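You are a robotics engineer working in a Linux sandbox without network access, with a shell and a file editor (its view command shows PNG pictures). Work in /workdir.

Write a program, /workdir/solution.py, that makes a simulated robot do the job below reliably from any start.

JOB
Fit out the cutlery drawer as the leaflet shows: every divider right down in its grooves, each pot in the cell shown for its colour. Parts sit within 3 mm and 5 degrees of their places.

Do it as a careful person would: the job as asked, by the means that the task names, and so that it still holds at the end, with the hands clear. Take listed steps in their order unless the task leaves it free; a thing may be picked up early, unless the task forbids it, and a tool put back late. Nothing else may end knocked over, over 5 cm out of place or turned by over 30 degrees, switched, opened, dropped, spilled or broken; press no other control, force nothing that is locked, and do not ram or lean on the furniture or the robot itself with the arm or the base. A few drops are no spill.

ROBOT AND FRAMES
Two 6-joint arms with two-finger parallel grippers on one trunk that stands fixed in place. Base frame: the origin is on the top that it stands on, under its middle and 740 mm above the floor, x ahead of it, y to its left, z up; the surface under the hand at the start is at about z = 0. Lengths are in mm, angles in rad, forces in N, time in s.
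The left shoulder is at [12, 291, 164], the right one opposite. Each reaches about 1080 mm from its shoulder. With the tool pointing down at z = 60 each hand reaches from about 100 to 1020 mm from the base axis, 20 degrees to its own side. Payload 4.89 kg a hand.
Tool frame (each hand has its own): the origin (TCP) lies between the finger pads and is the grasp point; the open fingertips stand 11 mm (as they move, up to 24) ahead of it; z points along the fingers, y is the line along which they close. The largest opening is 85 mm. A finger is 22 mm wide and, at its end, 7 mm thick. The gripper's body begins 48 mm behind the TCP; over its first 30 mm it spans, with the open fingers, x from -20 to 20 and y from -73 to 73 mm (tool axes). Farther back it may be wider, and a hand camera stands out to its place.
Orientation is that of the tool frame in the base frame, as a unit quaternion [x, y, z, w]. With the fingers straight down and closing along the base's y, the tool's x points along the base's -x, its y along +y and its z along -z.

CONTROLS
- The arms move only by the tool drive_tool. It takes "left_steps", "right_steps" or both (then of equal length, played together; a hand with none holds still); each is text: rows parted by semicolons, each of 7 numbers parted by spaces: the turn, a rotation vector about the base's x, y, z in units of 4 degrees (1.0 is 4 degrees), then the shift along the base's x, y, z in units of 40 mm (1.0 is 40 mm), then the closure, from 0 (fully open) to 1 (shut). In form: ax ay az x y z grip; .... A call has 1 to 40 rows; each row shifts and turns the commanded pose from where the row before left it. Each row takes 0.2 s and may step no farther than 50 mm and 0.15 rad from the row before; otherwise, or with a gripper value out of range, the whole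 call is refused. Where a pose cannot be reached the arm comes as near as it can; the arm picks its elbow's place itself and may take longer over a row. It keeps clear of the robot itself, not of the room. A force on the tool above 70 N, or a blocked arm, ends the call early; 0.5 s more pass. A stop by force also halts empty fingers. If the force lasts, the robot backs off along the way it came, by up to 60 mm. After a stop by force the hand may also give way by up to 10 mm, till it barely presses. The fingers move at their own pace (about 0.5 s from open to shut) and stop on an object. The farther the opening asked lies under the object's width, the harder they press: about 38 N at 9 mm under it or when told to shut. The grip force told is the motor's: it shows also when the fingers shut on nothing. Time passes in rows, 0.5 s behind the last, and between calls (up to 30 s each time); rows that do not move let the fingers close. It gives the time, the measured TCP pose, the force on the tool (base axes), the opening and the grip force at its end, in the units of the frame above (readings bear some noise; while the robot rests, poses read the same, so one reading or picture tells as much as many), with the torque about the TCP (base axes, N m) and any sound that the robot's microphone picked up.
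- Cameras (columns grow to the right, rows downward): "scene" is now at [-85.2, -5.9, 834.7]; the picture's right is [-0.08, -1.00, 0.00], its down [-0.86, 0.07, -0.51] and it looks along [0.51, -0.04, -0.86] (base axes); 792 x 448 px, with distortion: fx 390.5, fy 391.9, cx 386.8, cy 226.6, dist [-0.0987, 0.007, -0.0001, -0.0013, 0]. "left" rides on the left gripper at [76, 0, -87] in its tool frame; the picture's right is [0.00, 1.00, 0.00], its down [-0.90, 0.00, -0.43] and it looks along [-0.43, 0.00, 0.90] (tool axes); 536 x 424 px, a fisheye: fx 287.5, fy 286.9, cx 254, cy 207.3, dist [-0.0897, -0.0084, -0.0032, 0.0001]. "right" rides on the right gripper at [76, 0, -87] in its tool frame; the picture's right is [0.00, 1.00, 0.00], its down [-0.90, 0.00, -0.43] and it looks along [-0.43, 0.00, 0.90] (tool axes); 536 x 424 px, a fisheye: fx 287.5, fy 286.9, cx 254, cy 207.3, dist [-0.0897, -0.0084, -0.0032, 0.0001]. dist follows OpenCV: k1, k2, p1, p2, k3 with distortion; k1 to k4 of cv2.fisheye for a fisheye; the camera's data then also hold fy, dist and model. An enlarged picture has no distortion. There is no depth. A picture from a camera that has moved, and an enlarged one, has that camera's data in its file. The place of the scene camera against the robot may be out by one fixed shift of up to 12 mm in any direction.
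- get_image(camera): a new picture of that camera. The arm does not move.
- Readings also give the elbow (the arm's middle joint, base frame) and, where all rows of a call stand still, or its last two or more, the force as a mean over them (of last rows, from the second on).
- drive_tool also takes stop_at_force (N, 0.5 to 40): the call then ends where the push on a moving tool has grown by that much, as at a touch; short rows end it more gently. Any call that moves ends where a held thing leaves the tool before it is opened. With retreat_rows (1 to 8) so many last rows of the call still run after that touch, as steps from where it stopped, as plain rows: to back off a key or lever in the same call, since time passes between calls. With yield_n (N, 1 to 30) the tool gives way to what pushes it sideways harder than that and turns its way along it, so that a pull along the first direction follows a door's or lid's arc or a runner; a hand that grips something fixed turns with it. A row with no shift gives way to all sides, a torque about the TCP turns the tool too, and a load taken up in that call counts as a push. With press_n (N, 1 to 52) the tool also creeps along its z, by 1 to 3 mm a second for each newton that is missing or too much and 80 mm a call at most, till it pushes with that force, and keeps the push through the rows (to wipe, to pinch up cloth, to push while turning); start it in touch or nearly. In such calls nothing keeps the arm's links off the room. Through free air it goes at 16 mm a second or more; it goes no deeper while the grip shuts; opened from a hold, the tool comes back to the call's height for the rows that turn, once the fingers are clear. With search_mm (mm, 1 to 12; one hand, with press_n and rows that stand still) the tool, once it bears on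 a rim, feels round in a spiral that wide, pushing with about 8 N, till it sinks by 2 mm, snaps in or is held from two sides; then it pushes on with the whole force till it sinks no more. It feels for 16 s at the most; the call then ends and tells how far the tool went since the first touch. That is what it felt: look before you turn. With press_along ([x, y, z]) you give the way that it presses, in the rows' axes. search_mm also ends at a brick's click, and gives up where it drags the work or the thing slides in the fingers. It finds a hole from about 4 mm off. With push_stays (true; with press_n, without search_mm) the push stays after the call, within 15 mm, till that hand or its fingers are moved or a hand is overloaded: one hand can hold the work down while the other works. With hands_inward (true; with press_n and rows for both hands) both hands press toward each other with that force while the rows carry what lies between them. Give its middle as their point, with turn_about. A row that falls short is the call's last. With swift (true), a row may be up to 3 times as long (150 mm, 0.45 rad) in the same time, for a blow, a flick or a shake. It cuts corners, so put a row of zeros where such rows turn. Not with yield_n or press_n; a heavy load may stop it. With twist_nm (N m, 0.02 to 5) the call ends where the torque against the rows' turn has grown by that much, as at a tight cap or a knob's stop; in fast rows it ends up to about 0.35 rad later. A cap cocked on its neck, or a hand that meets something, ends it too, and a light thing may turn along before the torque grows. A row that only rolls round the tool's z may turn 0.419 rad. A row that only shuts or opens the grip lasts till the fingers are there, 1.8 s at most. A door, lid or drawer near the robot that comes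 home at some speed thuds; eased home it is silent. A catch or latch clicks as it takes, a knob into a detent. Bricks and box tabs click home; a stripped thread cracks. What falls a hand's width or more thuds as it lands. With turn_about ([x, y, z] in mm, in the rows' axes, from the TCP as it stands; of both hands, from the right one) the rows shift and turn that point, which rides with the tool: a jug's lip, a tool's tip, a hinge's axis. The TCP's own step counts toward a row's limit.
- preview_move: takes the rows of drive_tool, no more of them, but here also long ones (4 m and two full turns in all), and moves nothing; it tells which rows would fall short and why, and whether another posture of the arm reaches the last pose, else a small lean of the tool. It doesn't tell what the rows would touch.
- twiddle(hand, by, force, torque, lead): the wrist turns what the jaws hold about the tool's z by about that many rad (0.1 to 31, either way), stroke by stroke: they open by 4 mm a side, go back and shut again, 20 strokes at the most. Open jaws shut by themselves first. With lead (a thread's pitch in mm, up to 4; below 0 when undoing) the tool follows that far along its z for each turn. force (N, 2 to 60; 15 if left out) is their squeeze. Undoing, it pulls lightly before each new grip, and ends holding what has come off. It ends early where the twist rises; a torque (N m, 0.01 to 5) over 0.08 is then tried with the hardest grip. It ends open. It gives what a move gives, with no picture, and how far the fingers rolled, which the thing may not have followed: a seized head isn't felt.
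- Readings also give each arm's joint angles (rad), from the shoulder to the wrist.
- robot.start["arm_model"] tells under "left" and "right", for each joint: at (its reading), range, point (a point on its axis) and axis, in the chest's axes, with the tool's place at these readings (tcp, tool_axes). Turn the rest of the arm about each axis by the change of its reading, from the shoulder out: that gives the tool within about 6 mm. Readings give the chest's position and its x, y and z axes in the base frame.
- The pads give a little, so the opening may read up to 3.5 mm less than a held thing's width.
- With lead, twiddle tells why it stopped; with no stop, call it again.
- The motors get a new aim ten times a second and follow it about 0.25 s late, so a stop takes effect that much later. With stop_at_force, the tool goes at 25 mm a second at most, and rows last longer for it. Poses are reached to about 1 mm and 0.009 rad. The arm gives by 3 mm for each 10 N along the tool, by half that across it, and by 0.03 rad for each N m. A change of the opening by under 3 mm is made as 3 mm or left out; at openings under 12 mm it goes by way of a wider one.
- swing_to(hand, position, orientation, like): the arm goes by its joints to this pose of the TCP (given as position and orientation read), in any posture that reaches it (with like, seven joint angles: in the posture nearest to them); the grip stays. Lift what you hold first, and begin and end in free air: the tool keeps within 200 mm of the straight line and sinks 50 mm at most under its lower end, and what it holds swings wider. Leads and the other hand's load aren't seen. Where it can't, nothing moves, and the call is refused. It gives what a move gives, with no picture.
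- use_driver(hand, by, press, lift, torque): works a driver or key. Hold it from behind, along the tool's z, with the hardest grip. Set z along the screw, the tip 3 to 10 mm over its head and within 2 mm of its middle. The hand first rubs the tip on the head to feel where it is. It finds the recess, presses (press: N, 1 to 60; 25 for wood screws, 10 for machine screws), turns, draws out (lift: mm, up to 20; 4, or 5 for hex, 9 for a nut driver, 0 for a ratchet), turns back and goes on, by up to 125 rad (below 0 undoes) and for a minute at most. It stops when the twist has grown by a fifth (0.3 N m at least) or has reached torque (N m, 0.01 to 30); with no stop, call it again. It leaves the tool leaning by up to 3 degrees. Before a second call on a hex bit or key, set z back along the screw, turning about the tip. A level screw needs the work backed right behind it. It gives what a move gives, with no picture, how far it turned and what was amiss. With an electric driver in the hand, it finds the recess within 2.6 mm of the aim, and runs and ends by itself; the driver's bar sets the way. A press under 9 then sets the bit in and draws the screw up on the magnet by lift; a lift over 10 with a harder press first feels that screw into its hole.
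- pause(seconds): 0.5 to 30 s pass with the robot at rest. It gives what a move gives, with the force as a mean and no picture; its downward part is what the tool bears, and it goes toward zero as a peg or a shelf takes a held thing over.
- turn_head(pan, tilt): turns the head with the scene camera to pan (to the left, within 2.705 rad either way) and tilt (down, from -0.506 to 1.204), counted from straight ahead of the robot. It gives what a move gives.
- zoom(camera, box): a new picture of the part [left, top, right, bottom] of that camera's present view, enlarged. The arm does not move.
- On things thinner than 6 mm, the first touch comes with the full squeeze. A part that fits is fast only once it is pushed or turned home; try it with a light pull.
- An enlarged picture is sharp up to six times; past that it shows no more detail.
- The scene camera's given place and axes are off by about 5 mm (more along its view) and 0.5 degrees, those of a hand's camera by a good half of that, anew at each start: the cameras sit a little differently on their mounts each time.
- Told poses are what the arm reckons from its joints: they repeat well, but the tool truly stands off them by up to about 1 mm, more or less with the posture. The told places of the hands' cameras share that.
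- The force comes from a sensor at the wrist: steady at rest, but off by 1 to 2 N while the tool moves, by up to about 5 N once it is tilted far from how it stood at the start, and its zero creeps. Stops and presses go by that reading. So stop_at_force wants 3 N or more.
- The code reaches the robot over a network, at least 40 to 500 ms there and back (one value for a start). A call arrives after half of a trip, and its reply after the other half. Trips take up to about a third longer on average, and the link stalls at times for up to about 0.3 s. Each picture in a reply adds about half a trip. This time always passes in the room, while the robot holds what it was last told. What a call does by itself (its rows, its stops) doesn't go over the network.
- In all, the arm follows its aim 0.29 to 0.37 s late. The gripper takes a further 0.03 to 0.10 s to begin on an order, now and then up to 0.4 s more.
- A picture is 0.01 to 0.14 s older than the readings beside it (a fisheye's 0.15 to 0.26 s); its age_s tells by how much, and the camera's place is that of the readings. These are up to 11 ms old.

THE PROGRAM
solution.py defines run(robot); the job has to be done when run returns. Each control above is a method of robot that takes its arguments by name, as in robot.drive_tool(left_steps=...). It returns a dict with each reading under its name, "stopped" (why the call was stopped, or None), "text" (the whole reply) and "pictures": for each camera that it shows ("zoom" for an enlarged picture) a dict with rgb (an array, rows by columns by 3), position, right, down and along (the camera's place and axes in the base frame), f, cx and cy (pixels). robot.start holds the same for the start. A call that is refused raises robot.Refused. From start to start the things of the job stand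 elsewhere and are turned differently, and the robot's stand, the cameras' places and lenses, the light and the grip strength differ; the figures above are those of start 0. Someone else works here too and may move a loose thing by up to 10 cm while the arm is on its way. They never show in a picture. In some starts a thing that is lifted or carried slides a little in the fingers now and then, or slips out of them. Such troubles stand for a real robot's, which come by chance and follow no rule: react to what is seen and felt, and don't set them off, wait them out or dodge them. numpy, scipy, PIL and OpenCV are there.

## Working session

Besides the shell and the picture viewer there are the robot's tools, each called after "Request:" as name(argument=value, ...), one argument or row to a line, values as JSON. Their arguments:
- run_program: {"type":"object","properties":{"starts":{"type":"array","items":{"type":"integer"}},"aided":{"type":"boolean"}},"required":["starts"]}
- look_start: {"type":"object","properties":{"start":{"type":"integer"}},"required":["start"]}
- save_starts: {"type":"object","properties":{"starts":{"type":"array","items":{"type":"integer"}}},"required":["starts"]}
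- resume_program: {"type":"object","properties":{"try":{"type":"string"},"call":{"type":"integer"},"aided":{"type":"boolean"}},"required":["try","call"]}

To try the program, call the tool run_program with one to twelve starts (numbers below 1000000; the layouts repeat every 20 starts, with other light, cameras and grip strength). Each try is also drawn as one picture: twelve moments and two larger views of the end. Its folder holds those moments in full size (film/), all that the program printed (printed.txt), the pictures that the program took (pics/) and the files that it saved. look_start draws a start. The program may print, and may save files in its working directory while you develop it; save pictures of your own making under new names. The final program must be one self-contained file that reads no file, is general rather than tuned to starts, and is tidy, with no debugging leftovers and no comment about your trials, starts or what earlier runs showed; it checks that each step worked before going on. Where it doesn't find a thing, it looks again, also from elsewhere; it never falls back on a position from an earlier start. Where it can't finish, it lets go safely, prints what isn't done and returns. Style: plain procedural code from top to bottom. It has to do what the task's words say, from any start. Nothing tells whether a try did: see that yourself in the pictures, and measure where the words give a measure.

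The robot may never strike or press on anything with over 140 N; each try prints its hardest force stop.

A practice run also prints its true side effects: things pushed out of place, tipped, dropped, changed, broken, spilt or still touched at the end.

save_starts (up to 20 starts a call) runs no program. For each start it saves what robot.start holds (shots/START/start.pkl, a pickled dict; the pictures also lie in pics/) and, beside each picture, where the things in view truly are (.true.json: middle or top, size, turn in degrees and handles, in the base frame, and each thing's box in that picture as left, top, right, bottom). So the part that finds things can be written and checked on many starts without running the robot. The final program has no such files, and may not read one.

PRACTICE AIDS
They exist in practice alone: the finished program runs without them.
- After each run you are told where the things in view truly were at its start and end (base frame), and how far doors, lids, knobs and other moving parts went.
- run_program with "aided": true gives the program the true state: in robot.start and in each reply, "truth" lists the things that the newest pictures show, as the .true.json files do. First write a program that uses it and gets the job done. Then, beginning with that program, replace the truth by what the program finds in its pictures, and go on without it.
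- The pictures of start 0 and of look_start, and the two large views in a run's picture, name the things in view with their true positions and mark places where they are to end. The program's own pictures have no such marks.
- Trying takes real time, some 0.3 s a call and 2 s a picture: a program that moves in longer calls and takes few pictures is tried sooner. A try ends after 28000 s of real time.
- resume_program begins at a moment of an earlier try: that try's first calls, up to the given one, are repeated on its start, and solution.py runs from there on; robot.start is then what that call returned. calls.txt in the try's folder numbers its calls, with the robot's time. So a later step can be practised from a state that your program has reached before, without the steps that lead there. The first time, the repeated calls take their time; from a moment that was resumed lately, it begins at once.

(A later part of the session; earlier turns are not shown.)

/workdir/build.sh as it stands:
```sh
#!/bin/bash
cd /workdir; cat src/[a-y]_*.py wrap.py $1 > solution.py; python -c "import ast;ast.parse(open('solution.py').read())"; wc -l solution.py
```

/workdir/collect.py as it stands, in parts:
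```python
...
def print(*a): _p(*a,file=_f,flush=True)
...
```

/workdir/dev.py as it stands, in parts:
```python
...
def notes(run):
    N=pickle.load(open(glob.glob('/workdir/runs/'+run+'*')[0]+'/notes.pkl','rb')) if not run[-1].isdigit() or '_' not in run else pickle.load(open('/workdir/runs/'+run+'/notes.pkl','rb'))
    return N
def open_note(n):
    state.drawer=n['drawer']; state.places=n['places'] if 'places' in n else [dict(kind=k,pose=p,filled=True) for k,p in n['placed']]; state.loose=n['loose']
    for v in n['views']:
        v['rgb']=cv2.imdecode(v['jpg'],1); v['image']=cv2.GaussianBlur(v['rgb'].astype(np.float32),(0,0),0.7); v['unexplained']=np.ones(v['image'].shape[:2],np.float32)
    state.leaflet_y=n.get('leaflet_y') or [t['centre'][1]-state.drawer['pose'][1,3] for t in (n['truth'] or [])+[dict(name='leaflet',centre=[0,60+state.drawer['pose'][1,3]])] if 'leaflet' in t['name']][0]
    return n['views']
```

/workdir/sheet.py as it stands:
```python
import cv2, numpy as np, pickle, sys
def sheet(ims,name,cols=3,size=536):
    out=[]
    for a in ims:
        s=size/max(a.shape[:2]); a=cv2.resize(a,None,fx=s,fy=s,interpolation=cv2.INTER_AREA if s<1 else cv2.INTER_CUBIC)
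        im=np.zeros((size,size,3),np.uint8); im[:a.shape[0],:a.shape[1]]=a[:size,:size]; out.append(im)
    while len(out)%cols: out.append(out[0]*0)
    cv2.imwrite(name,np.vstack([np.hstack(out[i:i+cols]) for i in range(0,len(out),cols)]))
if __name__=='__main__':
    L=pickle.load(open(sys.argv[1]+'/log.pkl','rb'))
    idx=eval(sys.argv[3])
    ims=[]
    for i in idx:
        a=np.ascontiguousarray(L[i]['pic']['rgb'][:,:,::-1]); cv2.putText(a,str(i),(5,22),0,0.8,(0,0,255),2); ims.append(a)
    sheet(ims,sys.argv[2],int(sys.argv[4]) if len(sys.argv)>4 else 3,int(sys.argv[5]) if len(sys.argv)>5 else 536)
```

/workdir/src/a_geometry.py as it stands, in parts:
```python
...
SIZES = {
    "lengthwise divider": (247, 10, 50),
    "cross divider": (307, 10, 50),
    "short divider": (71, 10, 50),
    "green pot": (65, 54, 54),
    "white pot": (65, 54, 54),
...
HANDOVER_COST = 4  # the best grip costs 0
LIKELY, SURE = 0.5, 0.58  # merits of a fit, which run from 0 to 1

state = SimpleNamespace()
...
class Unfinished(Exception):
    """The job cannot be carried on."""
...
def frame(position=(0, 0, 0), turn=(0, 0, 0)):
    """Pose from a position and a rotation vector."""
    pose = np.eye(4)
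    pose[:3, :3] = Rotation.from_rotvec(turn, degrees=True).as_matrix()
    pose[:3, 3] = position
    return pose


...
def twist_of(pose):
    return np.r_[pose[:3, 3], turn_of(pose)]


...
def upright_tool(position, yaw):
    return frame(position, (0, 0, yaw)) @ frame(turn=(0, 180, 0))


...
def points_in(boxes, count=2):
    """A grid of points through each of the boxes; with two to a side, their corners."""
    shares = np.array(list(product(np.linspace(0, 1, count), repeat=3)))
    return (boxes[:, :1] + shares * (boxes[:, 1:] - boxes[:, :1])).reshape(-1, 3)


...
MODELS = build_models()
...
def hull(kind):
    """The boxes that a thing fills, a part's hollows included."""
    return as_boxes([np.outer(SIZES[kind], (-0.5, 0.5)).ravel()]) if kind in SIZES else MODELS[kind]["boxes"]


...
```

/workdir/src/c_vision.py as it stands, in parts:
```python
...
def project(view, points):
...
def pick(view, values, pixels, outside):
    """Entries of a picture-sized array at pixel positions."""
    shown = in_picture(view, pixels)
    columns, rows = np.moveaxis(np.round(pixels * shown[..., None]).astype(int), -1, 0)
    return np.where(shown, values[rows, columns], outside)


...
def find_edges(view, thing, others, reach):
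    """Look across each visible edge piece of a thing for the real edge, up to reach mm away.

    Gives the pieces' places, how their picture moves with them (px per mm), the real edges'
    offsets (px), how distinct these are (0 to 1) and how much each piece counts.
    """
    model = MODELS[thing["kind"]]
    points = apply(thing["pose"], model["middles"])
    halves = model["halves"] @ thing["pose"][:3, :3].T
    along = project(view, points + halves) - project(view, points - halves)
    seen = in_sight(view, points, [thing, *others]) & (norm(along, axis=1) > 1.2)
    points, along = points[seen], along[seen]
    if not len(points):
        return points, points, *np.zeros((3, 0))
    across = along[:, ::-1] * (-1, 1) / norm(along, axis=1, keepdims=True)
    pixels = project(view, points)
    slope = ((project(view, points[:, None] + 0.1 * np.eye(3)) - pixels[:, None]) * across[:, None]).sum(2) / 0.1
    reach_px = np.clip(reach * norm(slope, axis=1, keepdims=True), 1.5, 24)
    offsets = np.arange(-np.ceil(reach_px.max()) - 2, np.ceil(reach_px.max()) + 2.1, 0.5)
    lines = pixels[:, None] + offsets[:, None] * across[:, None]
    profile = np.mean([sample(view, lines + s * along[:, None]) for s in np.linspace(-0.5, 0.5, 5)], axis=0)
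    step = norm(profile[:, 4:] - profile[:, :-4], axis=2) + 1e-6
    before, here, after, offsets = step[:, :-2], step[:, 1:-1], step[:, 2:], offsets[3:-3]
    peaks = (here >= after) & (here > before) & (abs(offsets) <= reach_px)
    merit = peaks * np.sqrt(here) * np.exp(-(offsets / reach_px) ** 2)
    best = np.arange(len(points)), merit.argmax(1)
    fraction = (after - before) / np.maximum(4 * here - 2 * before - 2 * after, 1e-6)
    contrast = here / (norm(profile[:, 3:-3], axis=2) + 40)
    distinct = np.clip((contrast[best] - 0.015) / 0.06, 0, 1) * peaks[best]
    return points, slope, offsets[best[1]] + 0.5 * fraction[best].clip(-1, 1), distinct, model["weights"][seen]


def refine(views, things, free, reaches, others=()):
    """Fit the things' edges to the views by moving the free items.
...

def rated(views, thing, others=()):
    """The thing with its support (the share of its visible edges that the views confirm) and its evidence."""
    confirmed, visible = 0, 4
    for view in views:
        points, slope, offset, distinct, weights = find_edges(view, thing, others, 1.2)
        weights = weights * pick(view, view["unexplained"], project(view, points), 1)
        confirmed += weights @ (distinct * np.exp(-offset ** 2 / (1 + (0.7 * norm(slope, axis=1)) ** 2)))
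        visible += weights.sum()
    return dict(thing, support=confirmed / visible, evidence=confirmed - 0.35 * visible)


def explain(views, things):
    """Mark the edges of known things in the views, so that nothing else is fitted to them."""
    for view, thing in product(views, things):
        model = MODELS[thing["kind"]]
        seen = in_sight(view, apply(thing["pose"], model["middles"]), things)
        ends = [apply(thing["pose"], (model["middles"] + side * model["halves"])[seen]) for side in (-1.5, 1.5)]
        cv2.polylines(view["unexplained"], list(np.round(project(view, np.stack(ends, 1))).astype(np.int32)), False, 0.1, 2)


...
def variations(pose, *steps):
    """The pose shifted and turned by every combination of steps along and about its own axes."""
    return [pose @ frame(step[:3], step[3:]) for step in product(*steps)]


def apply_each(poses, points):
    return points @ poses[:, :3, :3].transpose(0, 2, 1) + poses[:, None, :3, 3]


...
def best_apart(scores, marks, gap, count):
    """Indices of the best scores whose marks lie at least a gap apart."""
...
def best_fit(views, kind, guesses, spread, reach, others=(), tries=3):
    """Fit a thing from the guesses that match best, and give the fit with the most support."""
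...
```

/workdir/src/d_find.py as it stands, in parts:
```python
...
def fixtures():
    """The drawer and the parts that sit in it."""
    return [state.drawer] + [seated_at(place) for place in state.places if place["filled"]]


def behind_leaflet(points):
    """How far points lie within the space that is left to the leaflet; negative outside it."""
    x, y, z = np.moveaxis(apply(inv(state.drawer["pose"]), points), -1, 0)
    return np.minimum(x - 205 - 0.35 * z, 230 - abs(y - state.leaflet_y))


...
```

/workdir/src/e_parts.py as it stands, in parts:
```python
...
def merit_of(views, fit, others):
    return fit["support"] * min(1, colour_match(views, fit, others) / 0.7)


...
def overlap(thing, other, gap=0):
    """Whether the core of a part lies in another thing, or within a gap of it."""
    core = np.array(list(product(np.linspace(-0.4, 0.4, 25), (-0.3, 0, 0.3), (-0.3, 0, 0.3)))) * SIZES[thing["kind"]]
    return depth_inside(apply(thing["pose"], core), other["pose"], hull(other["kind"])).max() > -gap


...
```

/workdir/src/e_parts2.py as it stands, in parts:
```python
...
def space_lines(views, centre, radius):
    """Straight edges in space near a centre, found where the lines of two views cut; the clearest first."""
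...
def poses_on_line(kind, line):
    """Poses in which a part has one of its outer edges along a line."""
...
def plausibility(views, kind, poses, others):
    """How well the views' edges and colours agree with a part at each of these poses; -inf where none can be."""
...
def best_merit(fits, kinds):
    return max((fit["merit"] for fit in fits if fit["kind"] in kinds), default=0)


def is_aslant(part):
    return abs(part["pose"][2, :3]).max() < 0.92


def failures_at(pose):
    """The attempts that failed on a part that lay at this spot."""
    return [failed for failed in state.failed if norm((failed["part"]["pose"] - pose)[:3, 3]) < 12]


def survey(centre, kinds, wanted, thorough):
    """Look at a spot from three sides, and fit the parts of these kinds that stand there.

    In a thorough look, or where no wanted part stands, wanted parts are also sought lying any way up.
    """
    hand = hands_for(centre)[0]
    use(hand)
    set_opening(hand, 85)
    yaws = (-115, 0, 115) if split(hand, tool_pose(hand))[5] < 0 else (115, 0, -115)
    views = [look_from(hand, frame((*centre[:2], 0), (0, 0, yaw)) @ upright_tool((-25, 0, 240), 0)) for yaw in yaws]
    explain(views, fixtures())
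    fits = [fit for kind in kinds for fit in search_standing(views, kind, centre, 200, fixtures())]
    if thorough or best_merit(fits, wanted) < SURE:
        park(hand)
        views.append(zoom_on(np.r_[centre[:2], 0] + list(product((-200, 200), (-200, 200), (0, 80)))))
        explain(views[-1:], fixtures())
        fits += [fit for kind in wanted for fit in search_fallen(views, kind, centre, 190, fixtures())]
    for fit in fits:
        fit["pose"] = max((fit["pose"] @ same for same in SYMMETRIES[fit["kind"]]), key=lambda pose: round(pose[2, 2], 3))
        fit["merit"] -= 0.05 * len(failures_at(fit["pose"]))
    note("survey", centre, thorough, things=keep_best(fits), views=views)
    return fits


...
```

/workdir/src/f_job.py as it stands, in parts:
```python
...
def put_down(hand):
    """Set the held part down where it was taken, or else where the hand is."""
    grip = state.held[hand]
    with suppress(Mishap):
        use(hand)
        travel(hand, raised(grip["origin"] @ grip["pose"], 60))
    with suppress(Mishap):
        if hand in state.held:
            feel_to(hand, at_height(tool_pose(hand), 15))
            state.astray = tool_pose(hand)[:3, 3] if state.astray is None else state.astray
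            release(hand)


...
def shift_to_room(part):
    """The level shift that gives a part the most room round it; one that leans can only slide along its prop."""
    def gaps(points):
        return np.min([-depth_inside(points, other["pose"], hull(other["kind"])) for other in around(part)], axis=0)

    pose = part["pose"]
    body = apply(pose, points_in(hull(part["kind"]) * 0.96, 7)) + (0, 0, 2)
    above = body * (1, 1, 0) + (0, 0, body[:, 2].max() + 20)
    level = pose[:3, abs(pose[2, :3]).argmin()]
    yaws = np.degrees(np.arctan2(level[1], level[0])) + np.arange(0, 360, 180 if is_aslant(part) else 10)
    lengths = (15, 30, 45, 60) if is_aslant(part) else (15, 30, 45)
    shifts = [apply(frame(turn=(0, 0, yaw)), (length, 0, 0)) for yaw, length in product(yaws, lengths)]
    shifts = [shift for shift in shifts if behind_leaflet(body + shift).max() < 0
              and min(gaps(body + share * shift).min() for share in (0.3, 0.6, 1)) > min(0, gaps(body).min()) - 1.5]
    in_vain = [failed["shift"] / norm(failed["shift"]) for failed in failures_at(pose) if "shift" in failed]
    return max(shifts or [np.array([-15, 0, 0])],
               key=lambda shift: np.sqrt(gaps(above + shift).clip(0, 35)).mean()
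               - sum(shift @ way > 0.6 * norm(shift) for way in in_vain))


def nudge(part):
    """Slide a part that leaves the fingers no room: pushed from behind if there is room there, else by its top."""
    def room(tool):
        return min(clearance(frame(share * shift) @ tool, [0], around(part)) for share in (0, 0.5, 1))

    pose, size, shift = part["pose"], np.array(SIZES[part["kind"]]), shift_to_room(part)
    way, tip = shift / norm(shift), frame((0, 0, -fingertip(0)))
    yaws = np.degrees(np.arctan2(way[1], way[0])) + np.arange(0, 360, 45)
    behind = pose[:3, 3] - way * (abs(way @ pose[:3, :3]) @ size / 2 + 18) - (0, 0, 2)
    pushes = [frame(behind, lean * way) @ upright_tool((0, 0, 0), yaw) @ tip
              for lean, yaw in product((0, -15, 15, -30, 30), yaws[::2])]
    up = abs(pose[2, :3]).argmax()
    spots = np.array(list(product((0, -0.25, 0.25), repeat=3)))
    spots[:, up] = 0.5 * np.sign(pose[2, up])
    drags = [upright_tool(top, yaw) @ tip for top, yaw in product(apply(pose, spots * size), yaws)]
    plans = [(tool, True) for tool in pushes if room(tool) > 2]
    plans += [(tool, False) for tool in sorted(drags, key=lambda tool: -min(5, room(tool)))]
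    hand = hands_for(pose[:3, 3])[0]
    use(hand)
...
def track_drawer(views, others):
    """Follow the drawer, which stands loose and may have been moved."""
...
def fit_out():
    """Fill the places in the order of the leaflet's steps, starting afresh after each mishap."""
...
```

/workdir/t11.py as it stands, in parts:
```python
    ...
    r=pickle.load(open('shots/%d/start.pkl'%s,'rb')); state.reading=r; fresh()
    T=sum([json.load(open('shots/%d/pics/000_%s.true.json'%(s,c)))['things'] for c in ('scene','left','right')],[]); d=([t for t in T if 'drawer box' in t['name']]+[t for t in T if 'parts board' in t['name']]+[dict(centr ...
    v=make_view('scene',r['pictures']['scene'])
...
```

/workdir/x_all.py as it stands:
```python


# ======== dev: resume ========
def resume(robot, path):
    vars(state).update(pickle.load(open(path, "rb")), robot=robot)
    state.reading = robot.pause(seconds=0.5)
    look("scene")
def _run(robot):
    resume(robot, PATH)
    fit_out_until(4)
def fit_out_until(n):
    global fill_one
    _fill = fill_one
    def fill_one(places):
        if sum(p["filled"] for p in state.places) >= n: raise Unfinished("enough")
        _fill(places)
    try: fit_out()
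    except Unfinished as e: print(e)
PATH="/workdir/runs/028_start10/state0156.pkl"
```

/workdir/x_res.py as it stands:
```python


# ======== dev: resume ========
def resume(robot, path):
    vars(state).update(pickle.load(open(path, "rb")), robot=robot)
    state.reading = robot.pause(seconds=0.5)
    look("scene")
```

```bash
cd /workdir; export OMP_NUM_THREADS=1; python - <<'E'
s=open('src/c_vision.py').read()
s=s.replace('''offsets (px), how distinct these are (0 to 1) and how much each piece counts.''','''offsets (px), how distinct these are (0 to 1) and the pieces' indices in the model.''')
s=s.replace('''        return points, points, *np.zeros((3, 0))''','''        return points, points, *np.zeros((3, 0), int)''')
s=s.replace('''distinct, model["weights"][seen]
''','''distinct, np.flatnonzero(seen)
''')
a=s.index('def rated'); b=s.index('def explain')
s=s[:a]+'''def rated(views, thing, others=()):
    """The thing with its support, the share of its visible edges that the views confirm, and its evidence.

    Its weakest support is that of the edges along one of its three axes alone.
    """
    model = MODELS[thing["kind"]]
    confirmed, visible = np.zeros((2, 3))
    for view in views:
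        points, slope, offset, distinct, pieces = find_edges(view, thing, others, 1.2)
        weights = model["weights"][pieces] * pick(view, view["unexplained"], project(view, points), 1)
        along = model["halves"][pieces] != 0
        confirmed += weights * distinct * np.exp(-offset ** 2 / (1 + (0.7 * norm(slope, axis=1)) ** 2)) @ along
        visible += weights @ along
    return dict(thing, support=confirmed.sum() / (visible.sum() + 4), weakest=min((confirmed + 0.5) / (visible + 1.5)),
                evidence=confirmed.sum() - 0.35 * visible.sum())


'''+s[b:]
open('src/c_vision.py','w').write(s)
s=open('src/e_parts.py').read()
s=s.replace('''    return fit["support"] * min(1,''','''    return min(fit["support"], fit["weakest"] + 0.2) * min(1,''')
open('src/e_parts.py','w').write(s)
E
cat > t22.py <<'E'
from dev import *
for r,i in (('028_start5',52),('028_start5',74),('022_start2',19),('022_start0',11),('022_start9',15)):
    n=notes(r)[i]; V=open_note(n); T=[dict(t) for t in n['things'] if t['merit']>0.45]
    def rep(): print('  drawer',[round(rated([v],state.drawer,fixtures()[1:])['support'],2) for v in V],twist_of(state.drawer['pose']),[round(rated(V,t,fixtures())['support'],2) for t in T])
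    print(r,i,[(t['centre'],t['yaw']) for t in n['truth'] if t['name']=='drawer box']); rep()
    track_drawer(V,[]); rep()
    for v in V: refine([v],fixtures(),[(v,np.eye(4),(1,1,1,.1,.1,.1))],(2,1.2))
    refine(V,T,[(t,t['pose'],(2,2,2,2,2,2)) for t in T],(2,1.2),fixtures()); rep(); print([twist_of(v['pose']) for v in V])
    refine(V,T+fixtures(),[(t,t['pose'],(2,2,2,2,2,2)) for t in T]+[(v,np.eye(4),(1,1,1,.1,.1,.1)) for v in V],(2,1.2)); rep(); print([twist_of(v['pose']) for v in V])
E
python t22.py
```

```text
028_start5 52 [([366.0, 35.0, 52.0], -90.0)]
  drawer [np.float64(0.38), np.float64(0.41), np.float64(0.51)] [374.59  33.87  20.     0.     0.     0.21] [np.float64(0.56), np.float64(0.53), np.float64(0.69), np.float64(0.61), np.float64(0.5), np.float64(0.68), np.float64(0.59)]
  drawer [np.float64(0.71), np.float64(0.57), np.float64(0.77)] [372.42  33.18  20.     0.     0.     0.44] [np.float64(0.56), np.float64(0.53), np.float64(0.69), np.float64(0.61), np.float64(0.5), np.float64(0.68), np.float64(0.59)]
  drawer [np.float64(0.8), np.float64(0.64), np.float64(0.81)] [372.42  33.18  20.     0.     0.     0.44] [np.float64(0.59), np.float64(0.53), np.float64(0.69), np.float64(0.61), np.float64(0.5), np.float64(0.73), np.float64(0.61)]
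[array([-0.12, -0.37, -1.7 , -0.02, -0.04, -0.01]), array([-1.89,  0.52, -0.79, -0.06,  0.12, -0.02]), array([-0.24,  0.36, -0.75, -0.02, -0.  ,  0.02])]
  drawer [np.float64(0.79), np.float64(0.64), np.float64(0.81)] [372.42  33.18  20.     0.     0.     0.44] [np.float64(0.61), np.float64(0.54), np.float64(0.72), np.float64(0.62), np.float64(0.51), np.float64(0.74), np.float64(0.63)]
[array([-0.47, -0.49, -1.59, -0.04, -0.01, -0.05]), array([-1.74,  0.17, -0.84, -0.06,  0.1 ,  0.03]), array([-0.23,  0.46, -1.01, -0.02,  0.03,  0.02])]
028_start5 74 []
  drawer [np.float64(0.44), np.float64(0.37), np.float64(0.33), np.float64(0.8)] [374.27  33.87  20.     0.     0.     0.08] [np.float64(0.62), np.float64(0.56), np.float64(0.52), np.float64(0.57), np.float64(0.44)]
  drawer [np.float64(0.42), np.float64(0.36), np.float64(0.32), np.float64(0.81)] [374.32  33.96  20.     0.     0.     0.04] [np.float64(0.62), np.float64(0.56), np.float64(0.52), np.float64(0.57), np.float64(0.44)]
  drawer [np.float64(0.62), np.float64(0.68), np.float64(0.43), np.float64(0.82)] [374.32  33.96  20.     0.     0.     0.04] [np.float64(0.6), np.float64(0.55), np.float64(0.51), np.float64(0.53), np.float64(0.42)]
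[array([ 0.29, -1.  , -0.46,  0.04, -0.02,  0.08]), array([-0.61,  1.62, -0.19, -0.13,  0.04,  0.11]), array([-0.32,  0.94, -0.38, -0.08, -0.03, -0.  ]), array([ 0.02, -0.09, -0.22, -0.01,  0.01,  0.02])]
  drawer [np.float64(0.62), np.float64(0.68), np.float64(0.46), np.float64(0.82)] [374.32  33.96  20.     0.     0.     0.04] [np.float64(0.7), np.float64(0.65), np.float64(0.56), np.float64(0.59), np.float64(0.45)]
[array([ 0.15, -0.41, -0.82,  0.01, -0.02,  0.19]), array([-0.75,  0.93, -0.4 , -0.12,  0.02,  0.23]), array([-1.07, -0.28, -1.03, -0.09, -0.08,  0.06]), array([-0.02,  0.09, -0.15, -0.01,  0.01, -0.04])]
022_start2 19 [([366.0, 85.0, 52.0], -90.0)]
  drawer [np.float64(0.38), np.float64(0.35), np.float64(0.47)] [375.66  84.62  20.     0.     0.     0.17] [np.float64(0.75), np.float64(0.74), np.float64(0.73), np.float64(0.69), np.float64(0.66), np.float64(0.65), np.float64(0.59), np.float64(0.47)]
  drawer [np.float64(0.76), np.float64(0.63), np.float64(0.8)] [373.14  85.3   20.     0.     0.     0.15] [np.float64(0.75), np.float64(0.74), np.float64(0.73), np.float64(0.69), np.float64(0.66), np.float64(0.65), np.float64(0.59), np.float64(0.47)]
  drawer [np.float64(0.84), np.float64(0.64), np.float64(0.84)] [373.14  85.3   20.     0.     0.     0.15] [np.float64(0.77), np.float64(0.76), np.float64(0.73), np.float64(0.69), np.float64(0.69), np.float64(0.66), np.float64(0.7), np.float64(0.4)]
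[array([ 0.13,  0.02,  0.22,  0.1 , -0.01, -0.1 ]), array([-0.3 , -0.16, -0.2 , -0.07,  0.02, -0.07]), array([-0.04, -0.15, -0.66, -0.04,  0.01,  0.08])]
  drawer [np.float64(0.85), np.float64(0.64), np.float64(0.84)] [373.14  85.3   20.     0.     0.     0.15] [np.float64(0.77), np.float64(0.77), np.float64(0.76), np.float64(0.7), np.float64(0.7), np.float64(0.67), np.float64(0.7), np.float64(0.4)]
[array([-0.19,  0.04, -0.03,  0.13,  0.02, -0.14]), array([-0.28, -0.27, -0.18, -0.05,  0.02, -0.03]), array([-0.24, -0.13, -0.42, -0.03,  0.01,  0.1 ])]
022_start0 11 [([366.0, -15.0, 52.0], -90.0)]
  drawer [np.float64(0.57), np.float64(0.57), np.float64(0.81)] [375.32 -14.96  19.99   0.06  -0.04  -0.01] [np.float64(0.65), np.float64(0.65), np.float64(0.63), np.float64(0.59), np.float64(0.56)]
  drawer [np.float64(0.72), np.float64(0.64), np.float64(0.81)] [376.23 -15.18  20.     0.     0.    -0.19] [np.float64(0.65), np.float64(0.65), np.float64(0.63), np.float64(0.59), np.float64(0.56)]
  drawer [np.float64(0.79), np.float64(0.65), np.float64(0.83)] [376.23 -15.18  20.     0.     0.    -0.19] [np.float64(0.64), np.float64(0.69), np.float64(0.63), np.float64(0.62), np.float64(0.57)]
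[array([ 0.46,  0.45, -0.18, -0.02,  0.02,  0.01]), array([ 0.19,  0.33, -0.41, -0.05, -0.03, -0.07]), array([ 0.21, -0.08, -0.43, -0.03,  0.03,  0.04])]
  drawer [np.float64(0.79), np.float64(0.64), np.float64(0.83)] [376.23 -15.18  20.     0.     0.    -0.19] [np.float64(0.66), np.float64(0.69), np.float64(0.64), np.float64(0.63), np.float64(0.58)]
[array([ 0.12,  0.13, -0.37, -0.05,  0.05, -0.02]), array([ 0.36, -0.11, -0.18, -0.08, -0.02, -0.03]), array([ 0.14, -0.06, -0.55, -0.05,  0.05,  0.05])]
022_start9 15 [([366.0, 35.0, 52.0], -90.0)]
  drawer [np.float64(0.57), np.float64(0.51), np.float64(0.61)] [375.71  34.83  20.     0.07  -0.04  -0.11] [np.float64(0.72), np.float64(0.68), np.float64(0.63), np.float64(0.64), np.float64(0.5)]
  drawer [np.float64(0.82), np.float64(0.66), np.float64(0.78)] [374.09  35.49  20.     0.     0.     0.13] [np.float64(0.72), np.float64(0.68), np.float64(0.63), np.float64(0.64), np.float64(0.5)]
  drawer [np.float64(0.83), np.float64(0.68), np.float64(0.84)] [374.09  35.49  20.     0.     0.     0.13] [np.float64(0.74), np.float64(0.71), np.float64(0.64), np.float64(0.65), np.float64(0.51)]
[array([-0.02, -0.07, -0.45,  0.03, -0.01, -0.01]), array([-0.28, -0.05, -0.51, -0.02, -0.05, -0.05]), array([ 0.03, -0.07, -1.18, -0.04,  0.02,  0.06])]
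  drawer [np.float64(0.83), np.float64(0.68), np.float64(0.84)] [374.09  35.49  20.     0.     0.     0.13] [np.float64(0.75), np.float64(0.71), np.float64(0.65), np.float64(0.65), np.float64(0.51)]
[array([-0.15, -0.15, -0.63,  0.03, -0.  , -0.02]), array([-0.2 , -0.25, -0.41, -0.02, -0.05, -0.03]), array([-0.13, -0.12, -1.03, -0.05,  0.03,  0.07])]
```

```bash
cd /workdir; export OMP_NUM_THREADS=1; python - <<'E'
s=open('src/f_job.py').read()
s=s.replace('''    lengths = (15, 30, 45, 60) if is_aslant(part) else (15, 30, 45)
''','''    lengths = (15, 30, 45, 60) if is_aslant(part) or failures_at(pose) else (15, 30, 45)
''')
s=s.replace('''               - sum(shift @ way > 0.6 * norm(shift) for way in in_vain))''','''               - 10 * sum(shift @ way > 0.3 * norm(shift) for way in in_vain))''')
s=s.replace('''    pushes = [frame(behind, lean * way) @ upright_tool((0, 0, 0), yaw) @ tip
              for lean, yaw in product((0, -15, 15, -30, 30), yaws[::2])]''','''    pushes = [frame(behind + np.cross((0, 0, aside), way), lean * way) @ upright_tool((0, 0, 0), yaw) @ tip
              for aside, lean, yaw in product((0, -8, 8), (0, -15, 15, -30, 30), yaws[::2])]''')
open('src/f_job.py','w').write(s)
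s=open('src/e_parts2.py').read()
s=s.replace('''    explain(views, fixtures())
    fits = [fit for kind in kinds''','''    with suppress(Mishap):
        track_drawer(views, [])
    explain(views, fixtures())
    fits = [fit for kind in kinds''')
s=s.replace('''    for fit in fits:
        if fit["merit"] > LIKELY and fit["kind"] in missing:''','''    least = np.clip(best_merit(fits, wanted), DOUBTFUL, LIKELY)
    for fit in fits:
        if fit["merit"] >= least and fit["kind"] in missing:''')
open('src/e_parts2.py','w').write(s)
s=open('src/a_geometry.py').read()
s=s.replace('LIKELY, SURE = 0.5, 0.58 ','DOUBTFUL, LIKELY, SURE = 0.43, 0.5, 0.58 ')
open('src/a_geometry.py','w').write(s)
E
cat > x_t.py <<'E'
def _run(robot):
    global fill_one
    resume(robot, PATH)
    _fill = fill_one
    def fill_one(places):
        if sum(p["filled"] for p in state.places) >= UNTIL: raise Unfinished("enough")
        _fill(places)
    try: fit_out()
    except Unfinished as e: print(e)
E
cat > res.sh <<'E'
#!/bin/bash
# res.sh RUN CALL UNTIL
printf 'PATH="/workdir/runs/%s/state%04d.pkl"; UNTIL=%d\n' $1 $2 $3 | cat x_res.py x_t.py - > x_all.py; ./build.sh x_all.py
E
chmod +x res.sh; ./res.sh 028_start10 156 3
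```

```text
1595 solution.py
```

Request:
resume_program(
  try="028_start10",
  call=156,
  aided=true,
)

```text
start 10: the program ran to its end; ended at 783 s after 110 calls; force stops 0; side effects: none; picture: runs/031_start10/film.png
truly, at the start (base frame, mm): lengthwise divider middle [370.0, 155.0, 37.0], turned -90.0 degrees; lengthwise divider middle [370.0, 200.0, 37.0], turned -90.0 degrees; lengthwise divider middle [370.0, 245.0, 37.0], turned -90.0 degrees; cross divider middle [370.0, 290.0, 37.0], turned 0.0 degrees; short divider middle [260.0, -315.0, 37.0], turned -90.0 degrees; short divider middle [305.0, -315.0, 37.0], turned -90.0 degrees; short divider middle [350.0, -315.0, 37.0], turned -90.0 degrees; green pot middle [417.0, -329.0, 39.0], turned -174.0 degrees; white pot middle [495.0, -315.0, 39.0], turned -90.0 degrees; green pot middle [520.0, -491.0, 34.0], turned -62.0 degrees; white pot middle [418.0, -503.0, 33.0], turned -50.0 degrees; cutlery drawer leaflet middle [671.0, -64.0, 133.0], turned -88.0 degrees; drawer box middle [366.0, -65.0, 52.0], turned -90.0 degrees; drawer parts board middle [370.0, -65.0, 13.0], turned -90.0 degrees; orange t-shirt middle [672.0, -483.0, 44.0], its own corners (two of the hem, then the upper outer ends) [[680.0, -577.0, 3.0], [654.0, -473.0, 2.0], [801.0, -564.0, 12.0], [613.0, -552.0, 1.0]], the middle of its top edge [704.0, -373.0, 5.0], 12% lying open
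truly, at the end (base frame, mm): lengthwise divider middle [376.0, -143.0, 45.0], turned -90.0 degrees; lengthwise divider middle [375.0, -66.0, 45.0], turned -90.0 degrees; lengthwise divider middle [375.0, 11.0, 45.0], turned -90.0 degrees; cross divider middle [370.0, 290.0, 37.0], turned 0.0 degrees; short divider middle [260.0, -315.0, 37.0], turned -90.0 degrees; short divider middle [305.0, -315.0, 37.0], turned -90.0 degrees; short divider middle [350.0, -315.0, 37.0], turned -90.0 degrees; green pot middle [417.0, -329.0, 39.0], turned -174.0 degrees; white pot middle [495.0, -315.0, 39.0], turned -90.0 degrees; green pot middle [520.0, -491.0, 34.0], turned -62.0 degrees; white pot middle [418.0, -504.0, 33.0], turned -50.0 degrees; drawer box middle [366.0, -66.0, 52.0], turned -90.0 degrees; drawer parts board middle [370.0, -65.0, 13.0], turned -90.0 degrees; cutlery drawer leaflet middle [671.0, -64.0, 133.0], turned -88.0 degrees
Trying again: a lengthwise divider left the fingers no room.
enough
end t=782 calls 110 cpu 215 placed 3
```

```bash
cd /workdir; cat runs/031_start10/log.txt | cut -c1-200 | head -50; ./res.sh 028_start8 159 3
```

```text
[0] survey t=417 call 15 cpu 47: [373.92 115.41 145.93] True
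      cross  [371.  290.2  37. ] yaw -0.1 tilt 0.2 support 0.78 merit 0.78 err [1.  0.2 0. ] true yaw 0.0 tilt 0
      length [366.8  96.7  35.7] yaw 0.1 tilt 0.6 support 0.53 merit 0.49 err [ -4.2 -22.3   4.7] true yaw -90.0 tilt 51
      length [388.8 107.5  36. ] yaw -179.9 tilt 0.1 support 0.42 merit 0.42 err [ 17.8 -11.5   5. ] true yaw -90.0 tilt 51
      length [370.6 124.9  37.3] yaw 2.6 tilt 0.2 support 0.34 merit 0.34 err [-0.4  5.9  6.3] true yaw -90.0 tilt 51
[1] survey t=490 call 28 cpu 98: [366.1  219.65  20.  ] False
      length [371.7 118.9  31.5] yaw 0.0 tilt 50.4 support 0.77 merit 0.74 err [ 0.7 -0.1  0.5] true yaw -90.0 tilt 51
      cross  [370.9 289.8  37.6] yaw -0.0 tilt 0.1 support 0.65 merit 0.65 err [ 0.9 -0.2  0.6] true yaw 0.0 tilt 0
      cross  [377.4 339.3  37. ] yaw 0.0 tilt 0.4 support 0.42 merit 0.28 err [ 7.4 49.3  0. ] true yaw 0.0 tilt 0
      cross  [394.4 145.7  37.2] yaw 0.0 tilt 0.4 support 0.33 merit 0.33 err [  24.4 -144.3    0.2] true yaw 0.0 tilt 0
      length [310.4  94.   36.7] yaw -0.0 tilt 0.5 support 0.28 merit 0.28 err [-60.6 -25.    5.7] true yaw -90.0 tilt 51
[2] nudge t=490 call 29 cpu 105: [60.    0.02  0.  ] True 6.284181416349128 [230.17 132.95  52.32 -11.78  11.77  89.46]
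      length [371.7 118.9  31.5] yaw 0.0 tilt 50.4 support 0.77 merit 0.74 err [ 0.7 -0.1  0.5] true yaw -90.0 tilt 51
[3] mishap t=542 call 36 cpu 105: a lengthwise divider left the fingers no room
[4] survey t=590 call 50 cpu 152: [371.68 118.89  31.5 ] True
      cross  [371.1 290.2  36.8] yaw -0.0 tilt 0.1 support 0.76 merit 0.76 err [ 1.1  0.2 -0.2] true yaw 0.0 tilt 0
      length [361.  270.9  85.1] yaw 0.2 tilt 158.0 support 0.49 merit 0.34 err [-67.  151.9  55.1] true yaw -90.0 tilt 54
      cross  [503.3 141.9  36.7] yaw 4.3 tilt 0.0 support 0.38 merit 0.38 err [ 133.3 -148.1   -0.3] true yaw 0.0 tilt 0
      length [429.1 127.2  37. ] yaw 3.6 tilt 0.1 support 0.36 merit 0.36 err [1.1 8.2 7. ] true yaw -90.0 tilt 54
      length [413.4  95.9  35.8] yaw 0.3 tilt 0.2 support 0.35 merit 0.35 err [-14.6 -23.1   5.8] true yaw -90.0 tilt 54
[5] survey t=663 call 63 cpu 203: [366.04 219.9   20.  ] False
      length [428.2 118.6  31.1] yaw -0.2 tilt 52.5 support 0.76 merit 0.76 err [ 0.2 -0.4  1.1] true yaw -90.0 tilt 54
      cross  [371.  290.   37.6] yaw -0.0 tilt 0.4 support 0.65 merit 0.65 err [ 1.  -0.   0.6] true yaw 0.0 tilt 0
      cross  [367.6 339.5  37.2] yaw 0.0 tilt 0.2 support 0.43 merit 0.33 err [-2.4 49.5  0.2] true yaw 0.0 tilt 0
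      cross  [462.3 146.   37.1] yaw -0.2 tilt 0.3 support 0.34 merit 0.34 err [  92.3 -144.     0.1] true yaw 0.0 tilt 0
[6] grip t=663 call 64 cpu 209: 17.6 left 50.000000000000036 54.000000000000036 [-91.6   20.91   0.    90.    -0.    -0.  ]
      length [428.2 118.6  31.1] yaw -0.2 tilt 52.5 support 0.76 merit 0.76 err [ 0.2 -0.4  1.1] true yaw -90.0 tilt 54
[7] close look t=702 call 68 cpu 209: 0.8707330457720102 [ 0.61 -0.27 -0.91  0.04 -0.12 -0.47]
      length [428.8 119.1  30.3] yaw -0.6 tilt 52.5 support 0.83 err [0.8 0.1 0.3] true yaw -90.0 tilt 54
[8] meeting t=726 call 81 cpu 211: [-0.7  -0.53 -0.03 -1.65  0.13  0.08] [  91.6    20.91    0.      0.    127.28 -127.28] [ -0.     0.    18.98   0.   180.     0.  ]
      length [425.7 -66.2 219.5] yaw 0.1 tilt 44.8 support 0.83 err [ 1.7 -0.2 -0.5] true yaw -77.0 tilt 46
[9] handed t=750 call 89 cpu 211: lengthwise divider
[10] drawer seen t=763 call 98 cpu 212: [0.76, 0.79, 0.79] [-0.43  0.17  0.35  0.04  0.11 -0.16] [-0.38 -0.74 -0.01 -0.07  0.02  0.04] [-0.78  0.19  0.63  0.01  0.08 -0.01]
[11] held t=763 call 98 cpu 213: [0.8, 0.73, 0.76] [-1.36  0.07 -4.79 -0.06 -0.48 -0.11]
      length [374.6  11.5 118.3] yaw -0.3 tilt 0.4 support 0.80 err [1.6 0.5 0.3] true yaw -90.0 tilt 0
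[12] settled t=771 call 102 cpu 213: [ 0.48 -0.09  0.25  0.14 -0.22  0.06]
[13] lowered t=775 call 103 cpu 213: 0.1 [ 0.18  0.11  0.    0.14 -0.22  0.06] [0.9, -0.5, 0.6] [0.01, 0.35, 0.08]
[14] seated t=782 call 110 cpu 215: 0.82 0.82 0.92 lengthwise divider [-0.45 -0.19 -0.07  0.06 -0.09 -0.15]
[15] inspect t=782 call 110 cpu 215: [-0.45 -0.19 -0.07  0.06 -0.09 -0.15]
      length [376.   11.1  44.9] yaw -0.3 tilt 0.1 support 0.82 err [ 1.   0.1 -0.1] true yaw -90.0 tilt 0
1595 solution.py
```

Request:
resume_program(
  try="028_start8",
  call=159,
  aided=true,
)

```text
start 8: the program ran to its end; ended at 2533 s after 419 calls; force stops 0; side effects: none; picture: runs/032_start8/film.png
truly, at the start (base frame, mm): lengthwise divider middle [370.0, 205.0, 37.0], turned -90.0 degrees; lengthwise divider middle [370.0, 250.0, 37.0], turned -90.0 degrees; lengthwise divider middle [370.0, 295.0, 37.0], turned -90.0 degrees; cross divider middle [370.0, 340.0, 37.0], turned 0.0 degrees; short divider middle [260.0, -265.0, 37.0], turned -90.0 degrees; short divider middle [305.0, -265.0, 37.0], turned -90.0 degrees; short divider middle [350.0, -265.0, 37.0], turned -90.0 degrees; green pot middle [410.0, -265.0, 39.0], turned -90.0 degrees; white pot middle [521.0, -285.0, 39.0], turned -31.0 degrees; green pot middle [486.0, -450.0, 27.0], turned -1.0 degrees; white pot middle [410.0, -365.0, 39.0], turned -90.0 degrees; cutlery drawer leaflet middle [675.0, 4.0, 133.0], turned -93.0 degrees; orange t-shirt middle [672.0, -433.0, 44.0], its own corners (two of the hem, then the upper outer ends) [[680.0, -527.0, 3.0], [654.0, -423.0, 2.0], [801.0, -514.0, 12.0], [613.0, -502.0, 1.0]], the middle of its top edge [704.0, -323.0, 5.0], 12%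 lying open; drawer box middle [366.0, -15.0, 52.0], turned -90.0 degrees; drawer parts board middle [370.0, -15.0, 13.0], turned -90.0 degrees
truly, at the end (base frame, mm): lengthwise divider middle [375.0, -93.0, 45.0], turned -90.0 degrees; lengthwise divider middle [376.0, -15.0, 45.0], turned -90.0 degrees; lengthwise divider middle [416.0, 312.0, 33.0], turned -100.0 degrees; cross divider middle [370.0, 342.0, 37.0], turned 0.0 degrees; short divider middle [260.0, -265.0, 37.0], turned -90.0 degrees; short divider middle [305.0, -265.0, 37.0], turned -90.0 degrees; short divider middle [350.0, -265.0, 37.0], turned -90.0 degrees; green pot middle [410.0, -265.0, 39.0], turned -90.0 degrees; white pot middle [521.0, -285.0, 39.0], turned -31.0 degrees; green pot middle [486.0, -450.0, 27.0], turned -1.0 degrees; white pot middle [410.0, -365.0, 39.0], turned -90.0 degrees; drawer box middle [366.0, -15.0, 52.0], turned -90.0 degrees; drawer parts board middle [370.0, -15.0, 13.0], turned -90.0 degrees; orange t-shirt middle [672.0, -433.0, 44.0], its own corners (two of the hem, then the upper outer ends) [[680.0, -527.0, 3.0], [654.0, -423.0, 2.0], [801.0, -514.0, 12.0], [613.0, -502.0, 1.0]], the middle of its top edge [704.0, -323.0, 5.0], 12% lying open
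Trying again: a lengthwise divider left the fingers no room.
Trying again: a lengthwise divider left the fingers no room.
Trying again: the fingers met something beside a lengthwise divider.
Trying again: the fingers met something beside a lengthwise divider.
Trying again: the fingers met something beside a lengthwise divider.
Trying again: a lengthwise divider left the fingers no room.
Trying again: a lengthwise divider left the fingers no room.
Trying again: a lengthwise divider left the fingers no room.
too many attempts failed in a row
end t=2532 calls 419 cpu 1253 placed 2
```

```bash
cd /workdir; export OMP_NUM_THREADS=1; grep -v "merit 0.[0-4]" runs/032_start8/log.txt | cut -c1-190 | head -90
```

```text
[0] survey t=447 call 15 cpu 52: [371.07 268.69 146.02] True
      length [370.1 312.3  35. ] yaw 0.1 tilt 70.6 support 0.74 merit 0.74 err [ 0.1  0.3 -0. ] true yaw -90.0 tilt 71
      cross  [370.2 344.3  37.1] yaw -179.9 tilt 0.6 support 0.50 merit 0.50 err [0.2 2.3 0.1] true yaw 0.0 tilt 7
[1] nudge t=447 call 16 cpu 56: [-22.43 -39.01   0.  ] True 2.34225790054478 [ 420.71  400.4    56.6    -0.     -0.   -119.9 ]
      length [370.1 312.3  35. ] yaw 0.1 tilt 70.6 support 0.74 merit 0.74 err [ 0.1  0.3 -0. ] true yaw -90.0 tilt 71
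[2] mishap t=499 call 23 cpu 56: a lengthwise divider left the fingers no room
[3] survey t=549 call 37 cpu 113: [370.06 312.31  34.97] True
      length [369.9 311.9  36.1] yaw 0.0 tilt 64.9 support 0.67 merit 0.62 err [-0.1 -0.1  0.1] true yaw -90.0 tilt 66
      cross  [369.4 341.5  36.5] yaw 0.1 tilt 0.8 support 0.52 merit 0.52 err [ 0.4  0.5 -0.5] true yaw 0.0 tilt 2
[4] nudge t=549 call 43 cpu 116: [60.    0.03  0.  ] True 11.494187880544928 [228.38 305.75  56.9   15.     0.     0.02]
      length [369.9 311.9  36.1] yaw 0.0 tilt 64.9 support 0.67 merit 0.62 err [-0.1 -0.1  0.1] true yaw -90.0 tilt 66
[5] mishap t=604 call 50 cpu 116: a lengthwise divider left the fingers no room
[6] survey t=655 call 64 cpu 165: [369.92 311.93  36.08] True
      length [416.  312.   32.7] yaw 0.6 tilt 69.3 support 0.69 merit 0.63 err [ 0.  -0.   0.7] true yaw -100.0 tilt 71
[7] grip t=655 call 65 cpu 166: 6.9 left 50.000000000000036 68.00000000000003 [ -5.41 -16.7    0.   -89.44  11.77 -11.77]
      length [416.  312.   32.7] yaw 0.6 tilt 69.3 support 0.69 merit 0.63 err [ 0.  -0.   0.7] true yaw -100.0 tilt 71
[8] close look t=693 call 69 cpu 166: 0.8875246985631734 [ 0.65  0.5   0.25 -0.11  0.04  0.17]
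      length [416.7 312.4  32.3] yaw 0.6 tilt 69.4 support 0.77 err [0.7 0.4 0.3] true yaw -100.0 tilt 71
[9] mishap t=702 call 73 cpu 166: the fingers met something beside a lengthwise divider
[10] survey t=752 call 87 cpu 213: [416.03 311.99  32.68] True
      length [416.2 311.9  32.7] yaw 0.6 tilt 69.5 support 0.71 merit 0.66 err [ 0.2 -0.1  0.7] true yaw -100.0 tilt 71
[11] grip t=752 call 88 cpu 214: 7.0 left 50.000000000000036 68.00000000000003 [  0.   -17.41  -0.   -90.    -0.     0.  ]
      length [416.2 311.9  32.7] yaw 0.6 tilt 69.5 support 0.71 merit 0.66 err [ 0.2 -0.1  0.7] true yaw -100.0 tilt 71
[12] close look t=788 call 92 cpu 214: 0.8804903925478863 [ 0.62  0.34  0.16 -0.12  0.03  0.44]
      length [416.8 312.2  32.5] yaw 0.7 tilt 69.6 support 0.78 err [0.8 0.2 0.5] true yaw -100.0 tilt 71
[13] mishap t=798 call 96 cpu 214: the fingers met something beside a lengthwise divider
[14] survey t=848 call 110 cpu 264: [416.17 311.9   32.73] True
      length [416.4 311.9  32.1] yaw 0.6 tilt 70.7 support 0.71 merit 0.61 err [ 0.4 -0.1  0.1] true yaw -101.0 tilt 72
[15] grip t=848 call 111 cpu 264: 7.1 left 50.000000000000036 68.00000000000003 [  5.41 -16.7   -0.   -89.44 -11.77  11.77]
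      length [416.4 311.9  32.1] yaw 0.6 tilt 70.7 support 0.71 merit 0.61 err [ 0.4 -0.1  0.1] true yaw -101.0 tilt 72
[16] close look t=886 call 115 cpu 265: 0.865945396830841 [ 0.41  0.61  0.21 -0.11  0.05 -0.12]
      length [416.9 312.3  31.6] yaw 0.5 tilt 70.8 support 0.82 err [ 0.9  0.3 -0.4] true yaw -101.0 tilt 72
[17] mishap t=895 call 119 cpu 265: the fingers met something beside a lengthwise divider
[18] survey t=945 call 133 cpu 316: [416.42 311.92  32.08] True
      length [416.3 311.9  32.4] yaw 0.6 tilt 70.6 support 0.70 merit 0.55 err [ 0.3 -0.1  0.4] true yaw -101.0 tilt 72
[19] survey t=1023 call 146 cpu 366: [366.17 270.07  20.  ] False
      length [416.3 312.   32.1] yaw 0.6 tilt 71.2 support 0.74 merit 0.55 err [0.3 0.  0.1] true yaw -101.0 tilt 72
      cross  [369.6 344.4  37.3] yaw 0.1 tilt 0.7 support 0.55 merit 0.55 err [-0.4  2.4  0.3] true yaw 0.0 tilt 8
[20] survey t=1099 call 159 cpu 417: [456.1  385.13  20.  ] False
[21] survey t=1177 call 172 cpu 462: [376.36 -14.92  20.  ] False
[22] survey t=1252 call 185 cpu 503: [176.2  234.95  20.  ] False
      length [334.4 311.4  26.8] yaw -179.3 tilt 70.0 support 0.52 merit 0.52 err [-81.6  -0.6  -5.2] true yaw -101.0 tilt 72
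[23] survey t=1321 call 198 cpu 555: [ 366.54 -299.93   20.  ] False
[24] survey t=1400 call 211 cpu 601: [ 176.52 -265.05   20.  ] False
[25] nudge t=1400 call 212 cpu 605: [-45.55 -39.05   0.  ] False 13.379808789568642 [ 416.01  310.41   60.42   -0.     -0.   -139.39]
      length [416.3 312.   32.1] yaw 0.6 tilt 71.2 support 0.74 merit 0.55 err [0.3 0.  0.1] true yaw -101.0 tilt 72
[26] mishap t=1453 call 219 cpu 605: a lengthwise divider left the fingers no room
[27] survey t=1501 call 233 cpu 654: [416.29 312.02  32.07] True
      length [416.  312.   32.7] yaw 0.6 tilt 69.5 support 0.72 merit 0.52 err [ 0.  -0.  -0.3] true yaw -100.0 tilt 71
[28] survey t=1577 call 246 cpu 702: [366.11 269.58  20.  ] False
      length [416.1 312.1  32.3] yaw 0.6 tilt 70.6 support 0.73 merit 0.53 err [ 0.1  0.1 -0.7] true yaw -100.0 tilt 71
      cross  [369.8 344.1  37.1] yaw 0.2 tilt 0.5 support 0.55 merit 0.55 err [-0.2  2.1  0.1] true yaw 0.0 tilt 7
[29] survey t=1652 call 259 cpu 753: [456.36 384.38  20.  ] False
[30] survey t=1730 call 272 cpu 796: [375.47 -15.44  20.  ] False
[31] survey t=1802 call 285 cpu 837: [176.03 235.01  20.  ] False
      length [338.5 312.2  26.4] yaw -179.7 tilt 68.4 support 0.50 merit 0.50 err [-77.5   0.2  -6.6] true yaw -100.0 tilt 71
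[32] survey t=1870 call 298 cpu 886: [ 364.83 -300.42   20.  ] False
[33] survey t=1947 call 311 cpu 930: [ 174.91 -264.99   20.  ] False
[34] nudge t=1947 call 312 cpu 934: [ 22.88 -38.75   0.  ] True 2.104276117603945 [376.59 406.74  53.09 -13.63   7.78 -59.09]
      length [416.1 312.1  32.3] yaw 0.6 tilt 70.6 support 0.73 merit 0.53 err [ 0.1  0.1 -0.7] true yaw -100.0 tilt 71
[35] mishap t=1997 call 319 cpu 934: a lengthwise divider left the fingers no room
[36] survey t=2044 call 333 cpu 980: [416.08 312.08  32.27] True
[37] survey t=2118 call 346 cpu 1025: [365.72 269.55  20.  ] False
      cross  [370.4 344.   37.2] yaw 0.1 tilt 0.6 support 0.54 merit 0.54 err [0.4 2.  0.2] true yaw 0.0 tilt 7
[38] survey t=2189 call 359 cpu 1072: [455.94 384.37  20.  ] False
[39] survey t=2263 call 372 cpu 1113: [375.17 -15.47  20.  ] False
[40] survey t=2335 call 385 cpu 1155: [175.65 234.91  20.  ] False
      length [334.4 311.7  27.1] yaw -179.5 tilt 68.9 support 0.52 merit 0.52 err [-81.6  -0.3  -5.9] true yaw -100.0 tilt 71
[41] survey t=2404 call 398 cpu 1204: [ 364.63 -300.45   20.  ] False
[42] survey t=2480 call 411 cpu 1249: [ 174.7  -265.09   20.  ] False
[43] nudge t=2480 call 412 cpu 1253: [-28.61 -34.74   0.  ] True 3.406533082639328 [ 403.59  405.33   47.88    7.99  -16.93 -128.58]
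      length [334.4 311.7  27.1] yaw -179.5 tilt 68.9 support 0.52 merit 0.52 err [-81.6  -0.3  -5.9] true yaw -100.0 tilt 71
[44] mishap t=2532 call 419 cpu 1253: a lengthwise divider left the fingers no room
```

```bash
cd /workdir; export OMP_NUM_THREADS=1 OPENBLAS_NUM_THREADS=1; cat > t23.py <<'E'
from dev import *
for r,i,c in (('031_start10',0,(373.92,115.41,145)),('031_start10',4,(371.68,118.89,31)),('032_start8',36,(416,312,32))):
    n=notes(r)[i]; V=open_note(n); explain(V,fixtures()); c=np.array(c); kind='lengthwise divider'; size=np.array(SIZES[kind])
    ref=notes(r)[i+1 if 'start10' in r else 28]['things'][0]; ref=best_fit(V,kind,[ref['pose']],(5,5,5,6,6,6),2.2,fixtures(),1)
    print(r,i,'ref',twist_of(ref['pose']),ref['support'],ref['weakest'],merit_of(V,ref,fixtures()), 'plaus',plausibility(V,kind,ref['pose'][None],fixtures()))
    lines, clearness = space_lines(V, c, 190)
    lengths = norm(lines[:, 1] - lines[:, 0], axis=1)
    clearness[(lengths < size[0] / 6) | (lengths > size[0] + 4) | (behind_leaflet(lines.mean(1)) > 0)] = -np.inf
    chosen = best_apart(clearness, np.stack([lines.mean(1), abs(lines[:, 1] - lines[:, 0]) / 2], 1), 2.5, 250)
    poses = np.vstack([poses_on_line(kind, line) for line in lines[chosen]])
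    lowest = apply_each(poses, points_in(hull(kind)))[..., 2].min(1)
    poses = poses[(lowest > -4) & (lowest < 90) & (norm(poses[:, :2, 3] - c[:2], axis=1) < 190)]
    match = np.concatenate([plausibility(V, kind, b, fixtures()) for b in np.array_split(poses, len(poses) // 4000 + 1)])
    rel=inv(ref['pose'])@poses; near=(norm(rel[:,1:3,3],axis=1)<3)&(abs(rel[:,0,3])<40)&(abs(rel[:,2,2])>0.985)&(abs(rel[:,0,0])>0.999)
    print(' near',near.sum(),np.sort(match[near])[::-1][:5],'top',np.sort(match)[::-1][[0,10,100,1000]], rel[near][match[near].argmax()] if near.any() else '')
    outline = np.concatenate([poses[:, None, :3, 3], abs(poses[:, None, :3, :3]) @ size / 2], 1)
    order=best_apart(match, outline, 6, 200); print(' ranks',[k for k,j in enumerate(order) if near[j]])
    slides=np.arange(-0.2, 0.2, 3 / size[0]) * size[0]
    for k,j in enumerate(order[:60]):
        if overlap(ref,{'kind':kind,'pose':poses[j]}):
            fit = best_fit(V, kind, variations(poses[j], slides, [0], [0], [0], [0], [0]), (5, 5, 5, 6, 6, 6), 2.2, fixtures(), 1)
            print('   ',k,round(match[j],1),twist_of(rel[j]).round(),'->',twist_of(inv(ref['pose'])@fit['pose']).round(),'%.2f %.2f'%(fit['support'],fit['weakest']))
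E
python t23.py
```

```text
031_start10 0 ref [371.76 118.77  31.4   50.66   0.06   0.01] 0.7787998965010778 0.6914323628221783 0.7787998965010778 plaus [40.69]
 near 14 [24.32 19.4  15.13 14.19 10.07] top [51.01 48.47 44.69 37.23] [[ 1.   -0.01  0.02  5.75]
 [ 0.01  1.    0.03  0.51]
 [-0.02 -0.03  1.   -0.21]
 [ 0.    0.    0.    1.  ]]
 ranks []
031_start10 4 ref [429.17 118.4   29.67  54.13  -0.01  -0.12] 0.7428963401243821 0.49539595720412805 0.6953959572041281 plaus [32.78]
 near 0 [] top [50.06 47.46 44.57 37.08] 
 ranks []
032_start8 36 ref [416.19 311.98  32.89 -69.02  -3.57  -1.75] 0.7182307558447146 0.5251278784599615 0.7182307558447146 plaus [49.46]
 near 138 [38.51 37.3  34.93 33.4  33.35] top [46.95 43.7  38.51 31.13] [[ 1.    0.    0.   -0.52]
 [ 0.   -1.    0.01 -0.56]
 [ 0.   -0.01 -1.   -0.55]
 [ 0.    0.    0.    1.  ]]
 ranks [75, 139]
    1 46.7 [ -1.  -6.  -0. -10.  -0.   0.] -> [-0. -1. -0. -1. -0.  0.] 0.67 0.48
    33 39.8 [  0.  -0.   1. -17.   1.  -4.] -> [-0.  1. -0. -3. -0. -1.] 0.67 0.44
```

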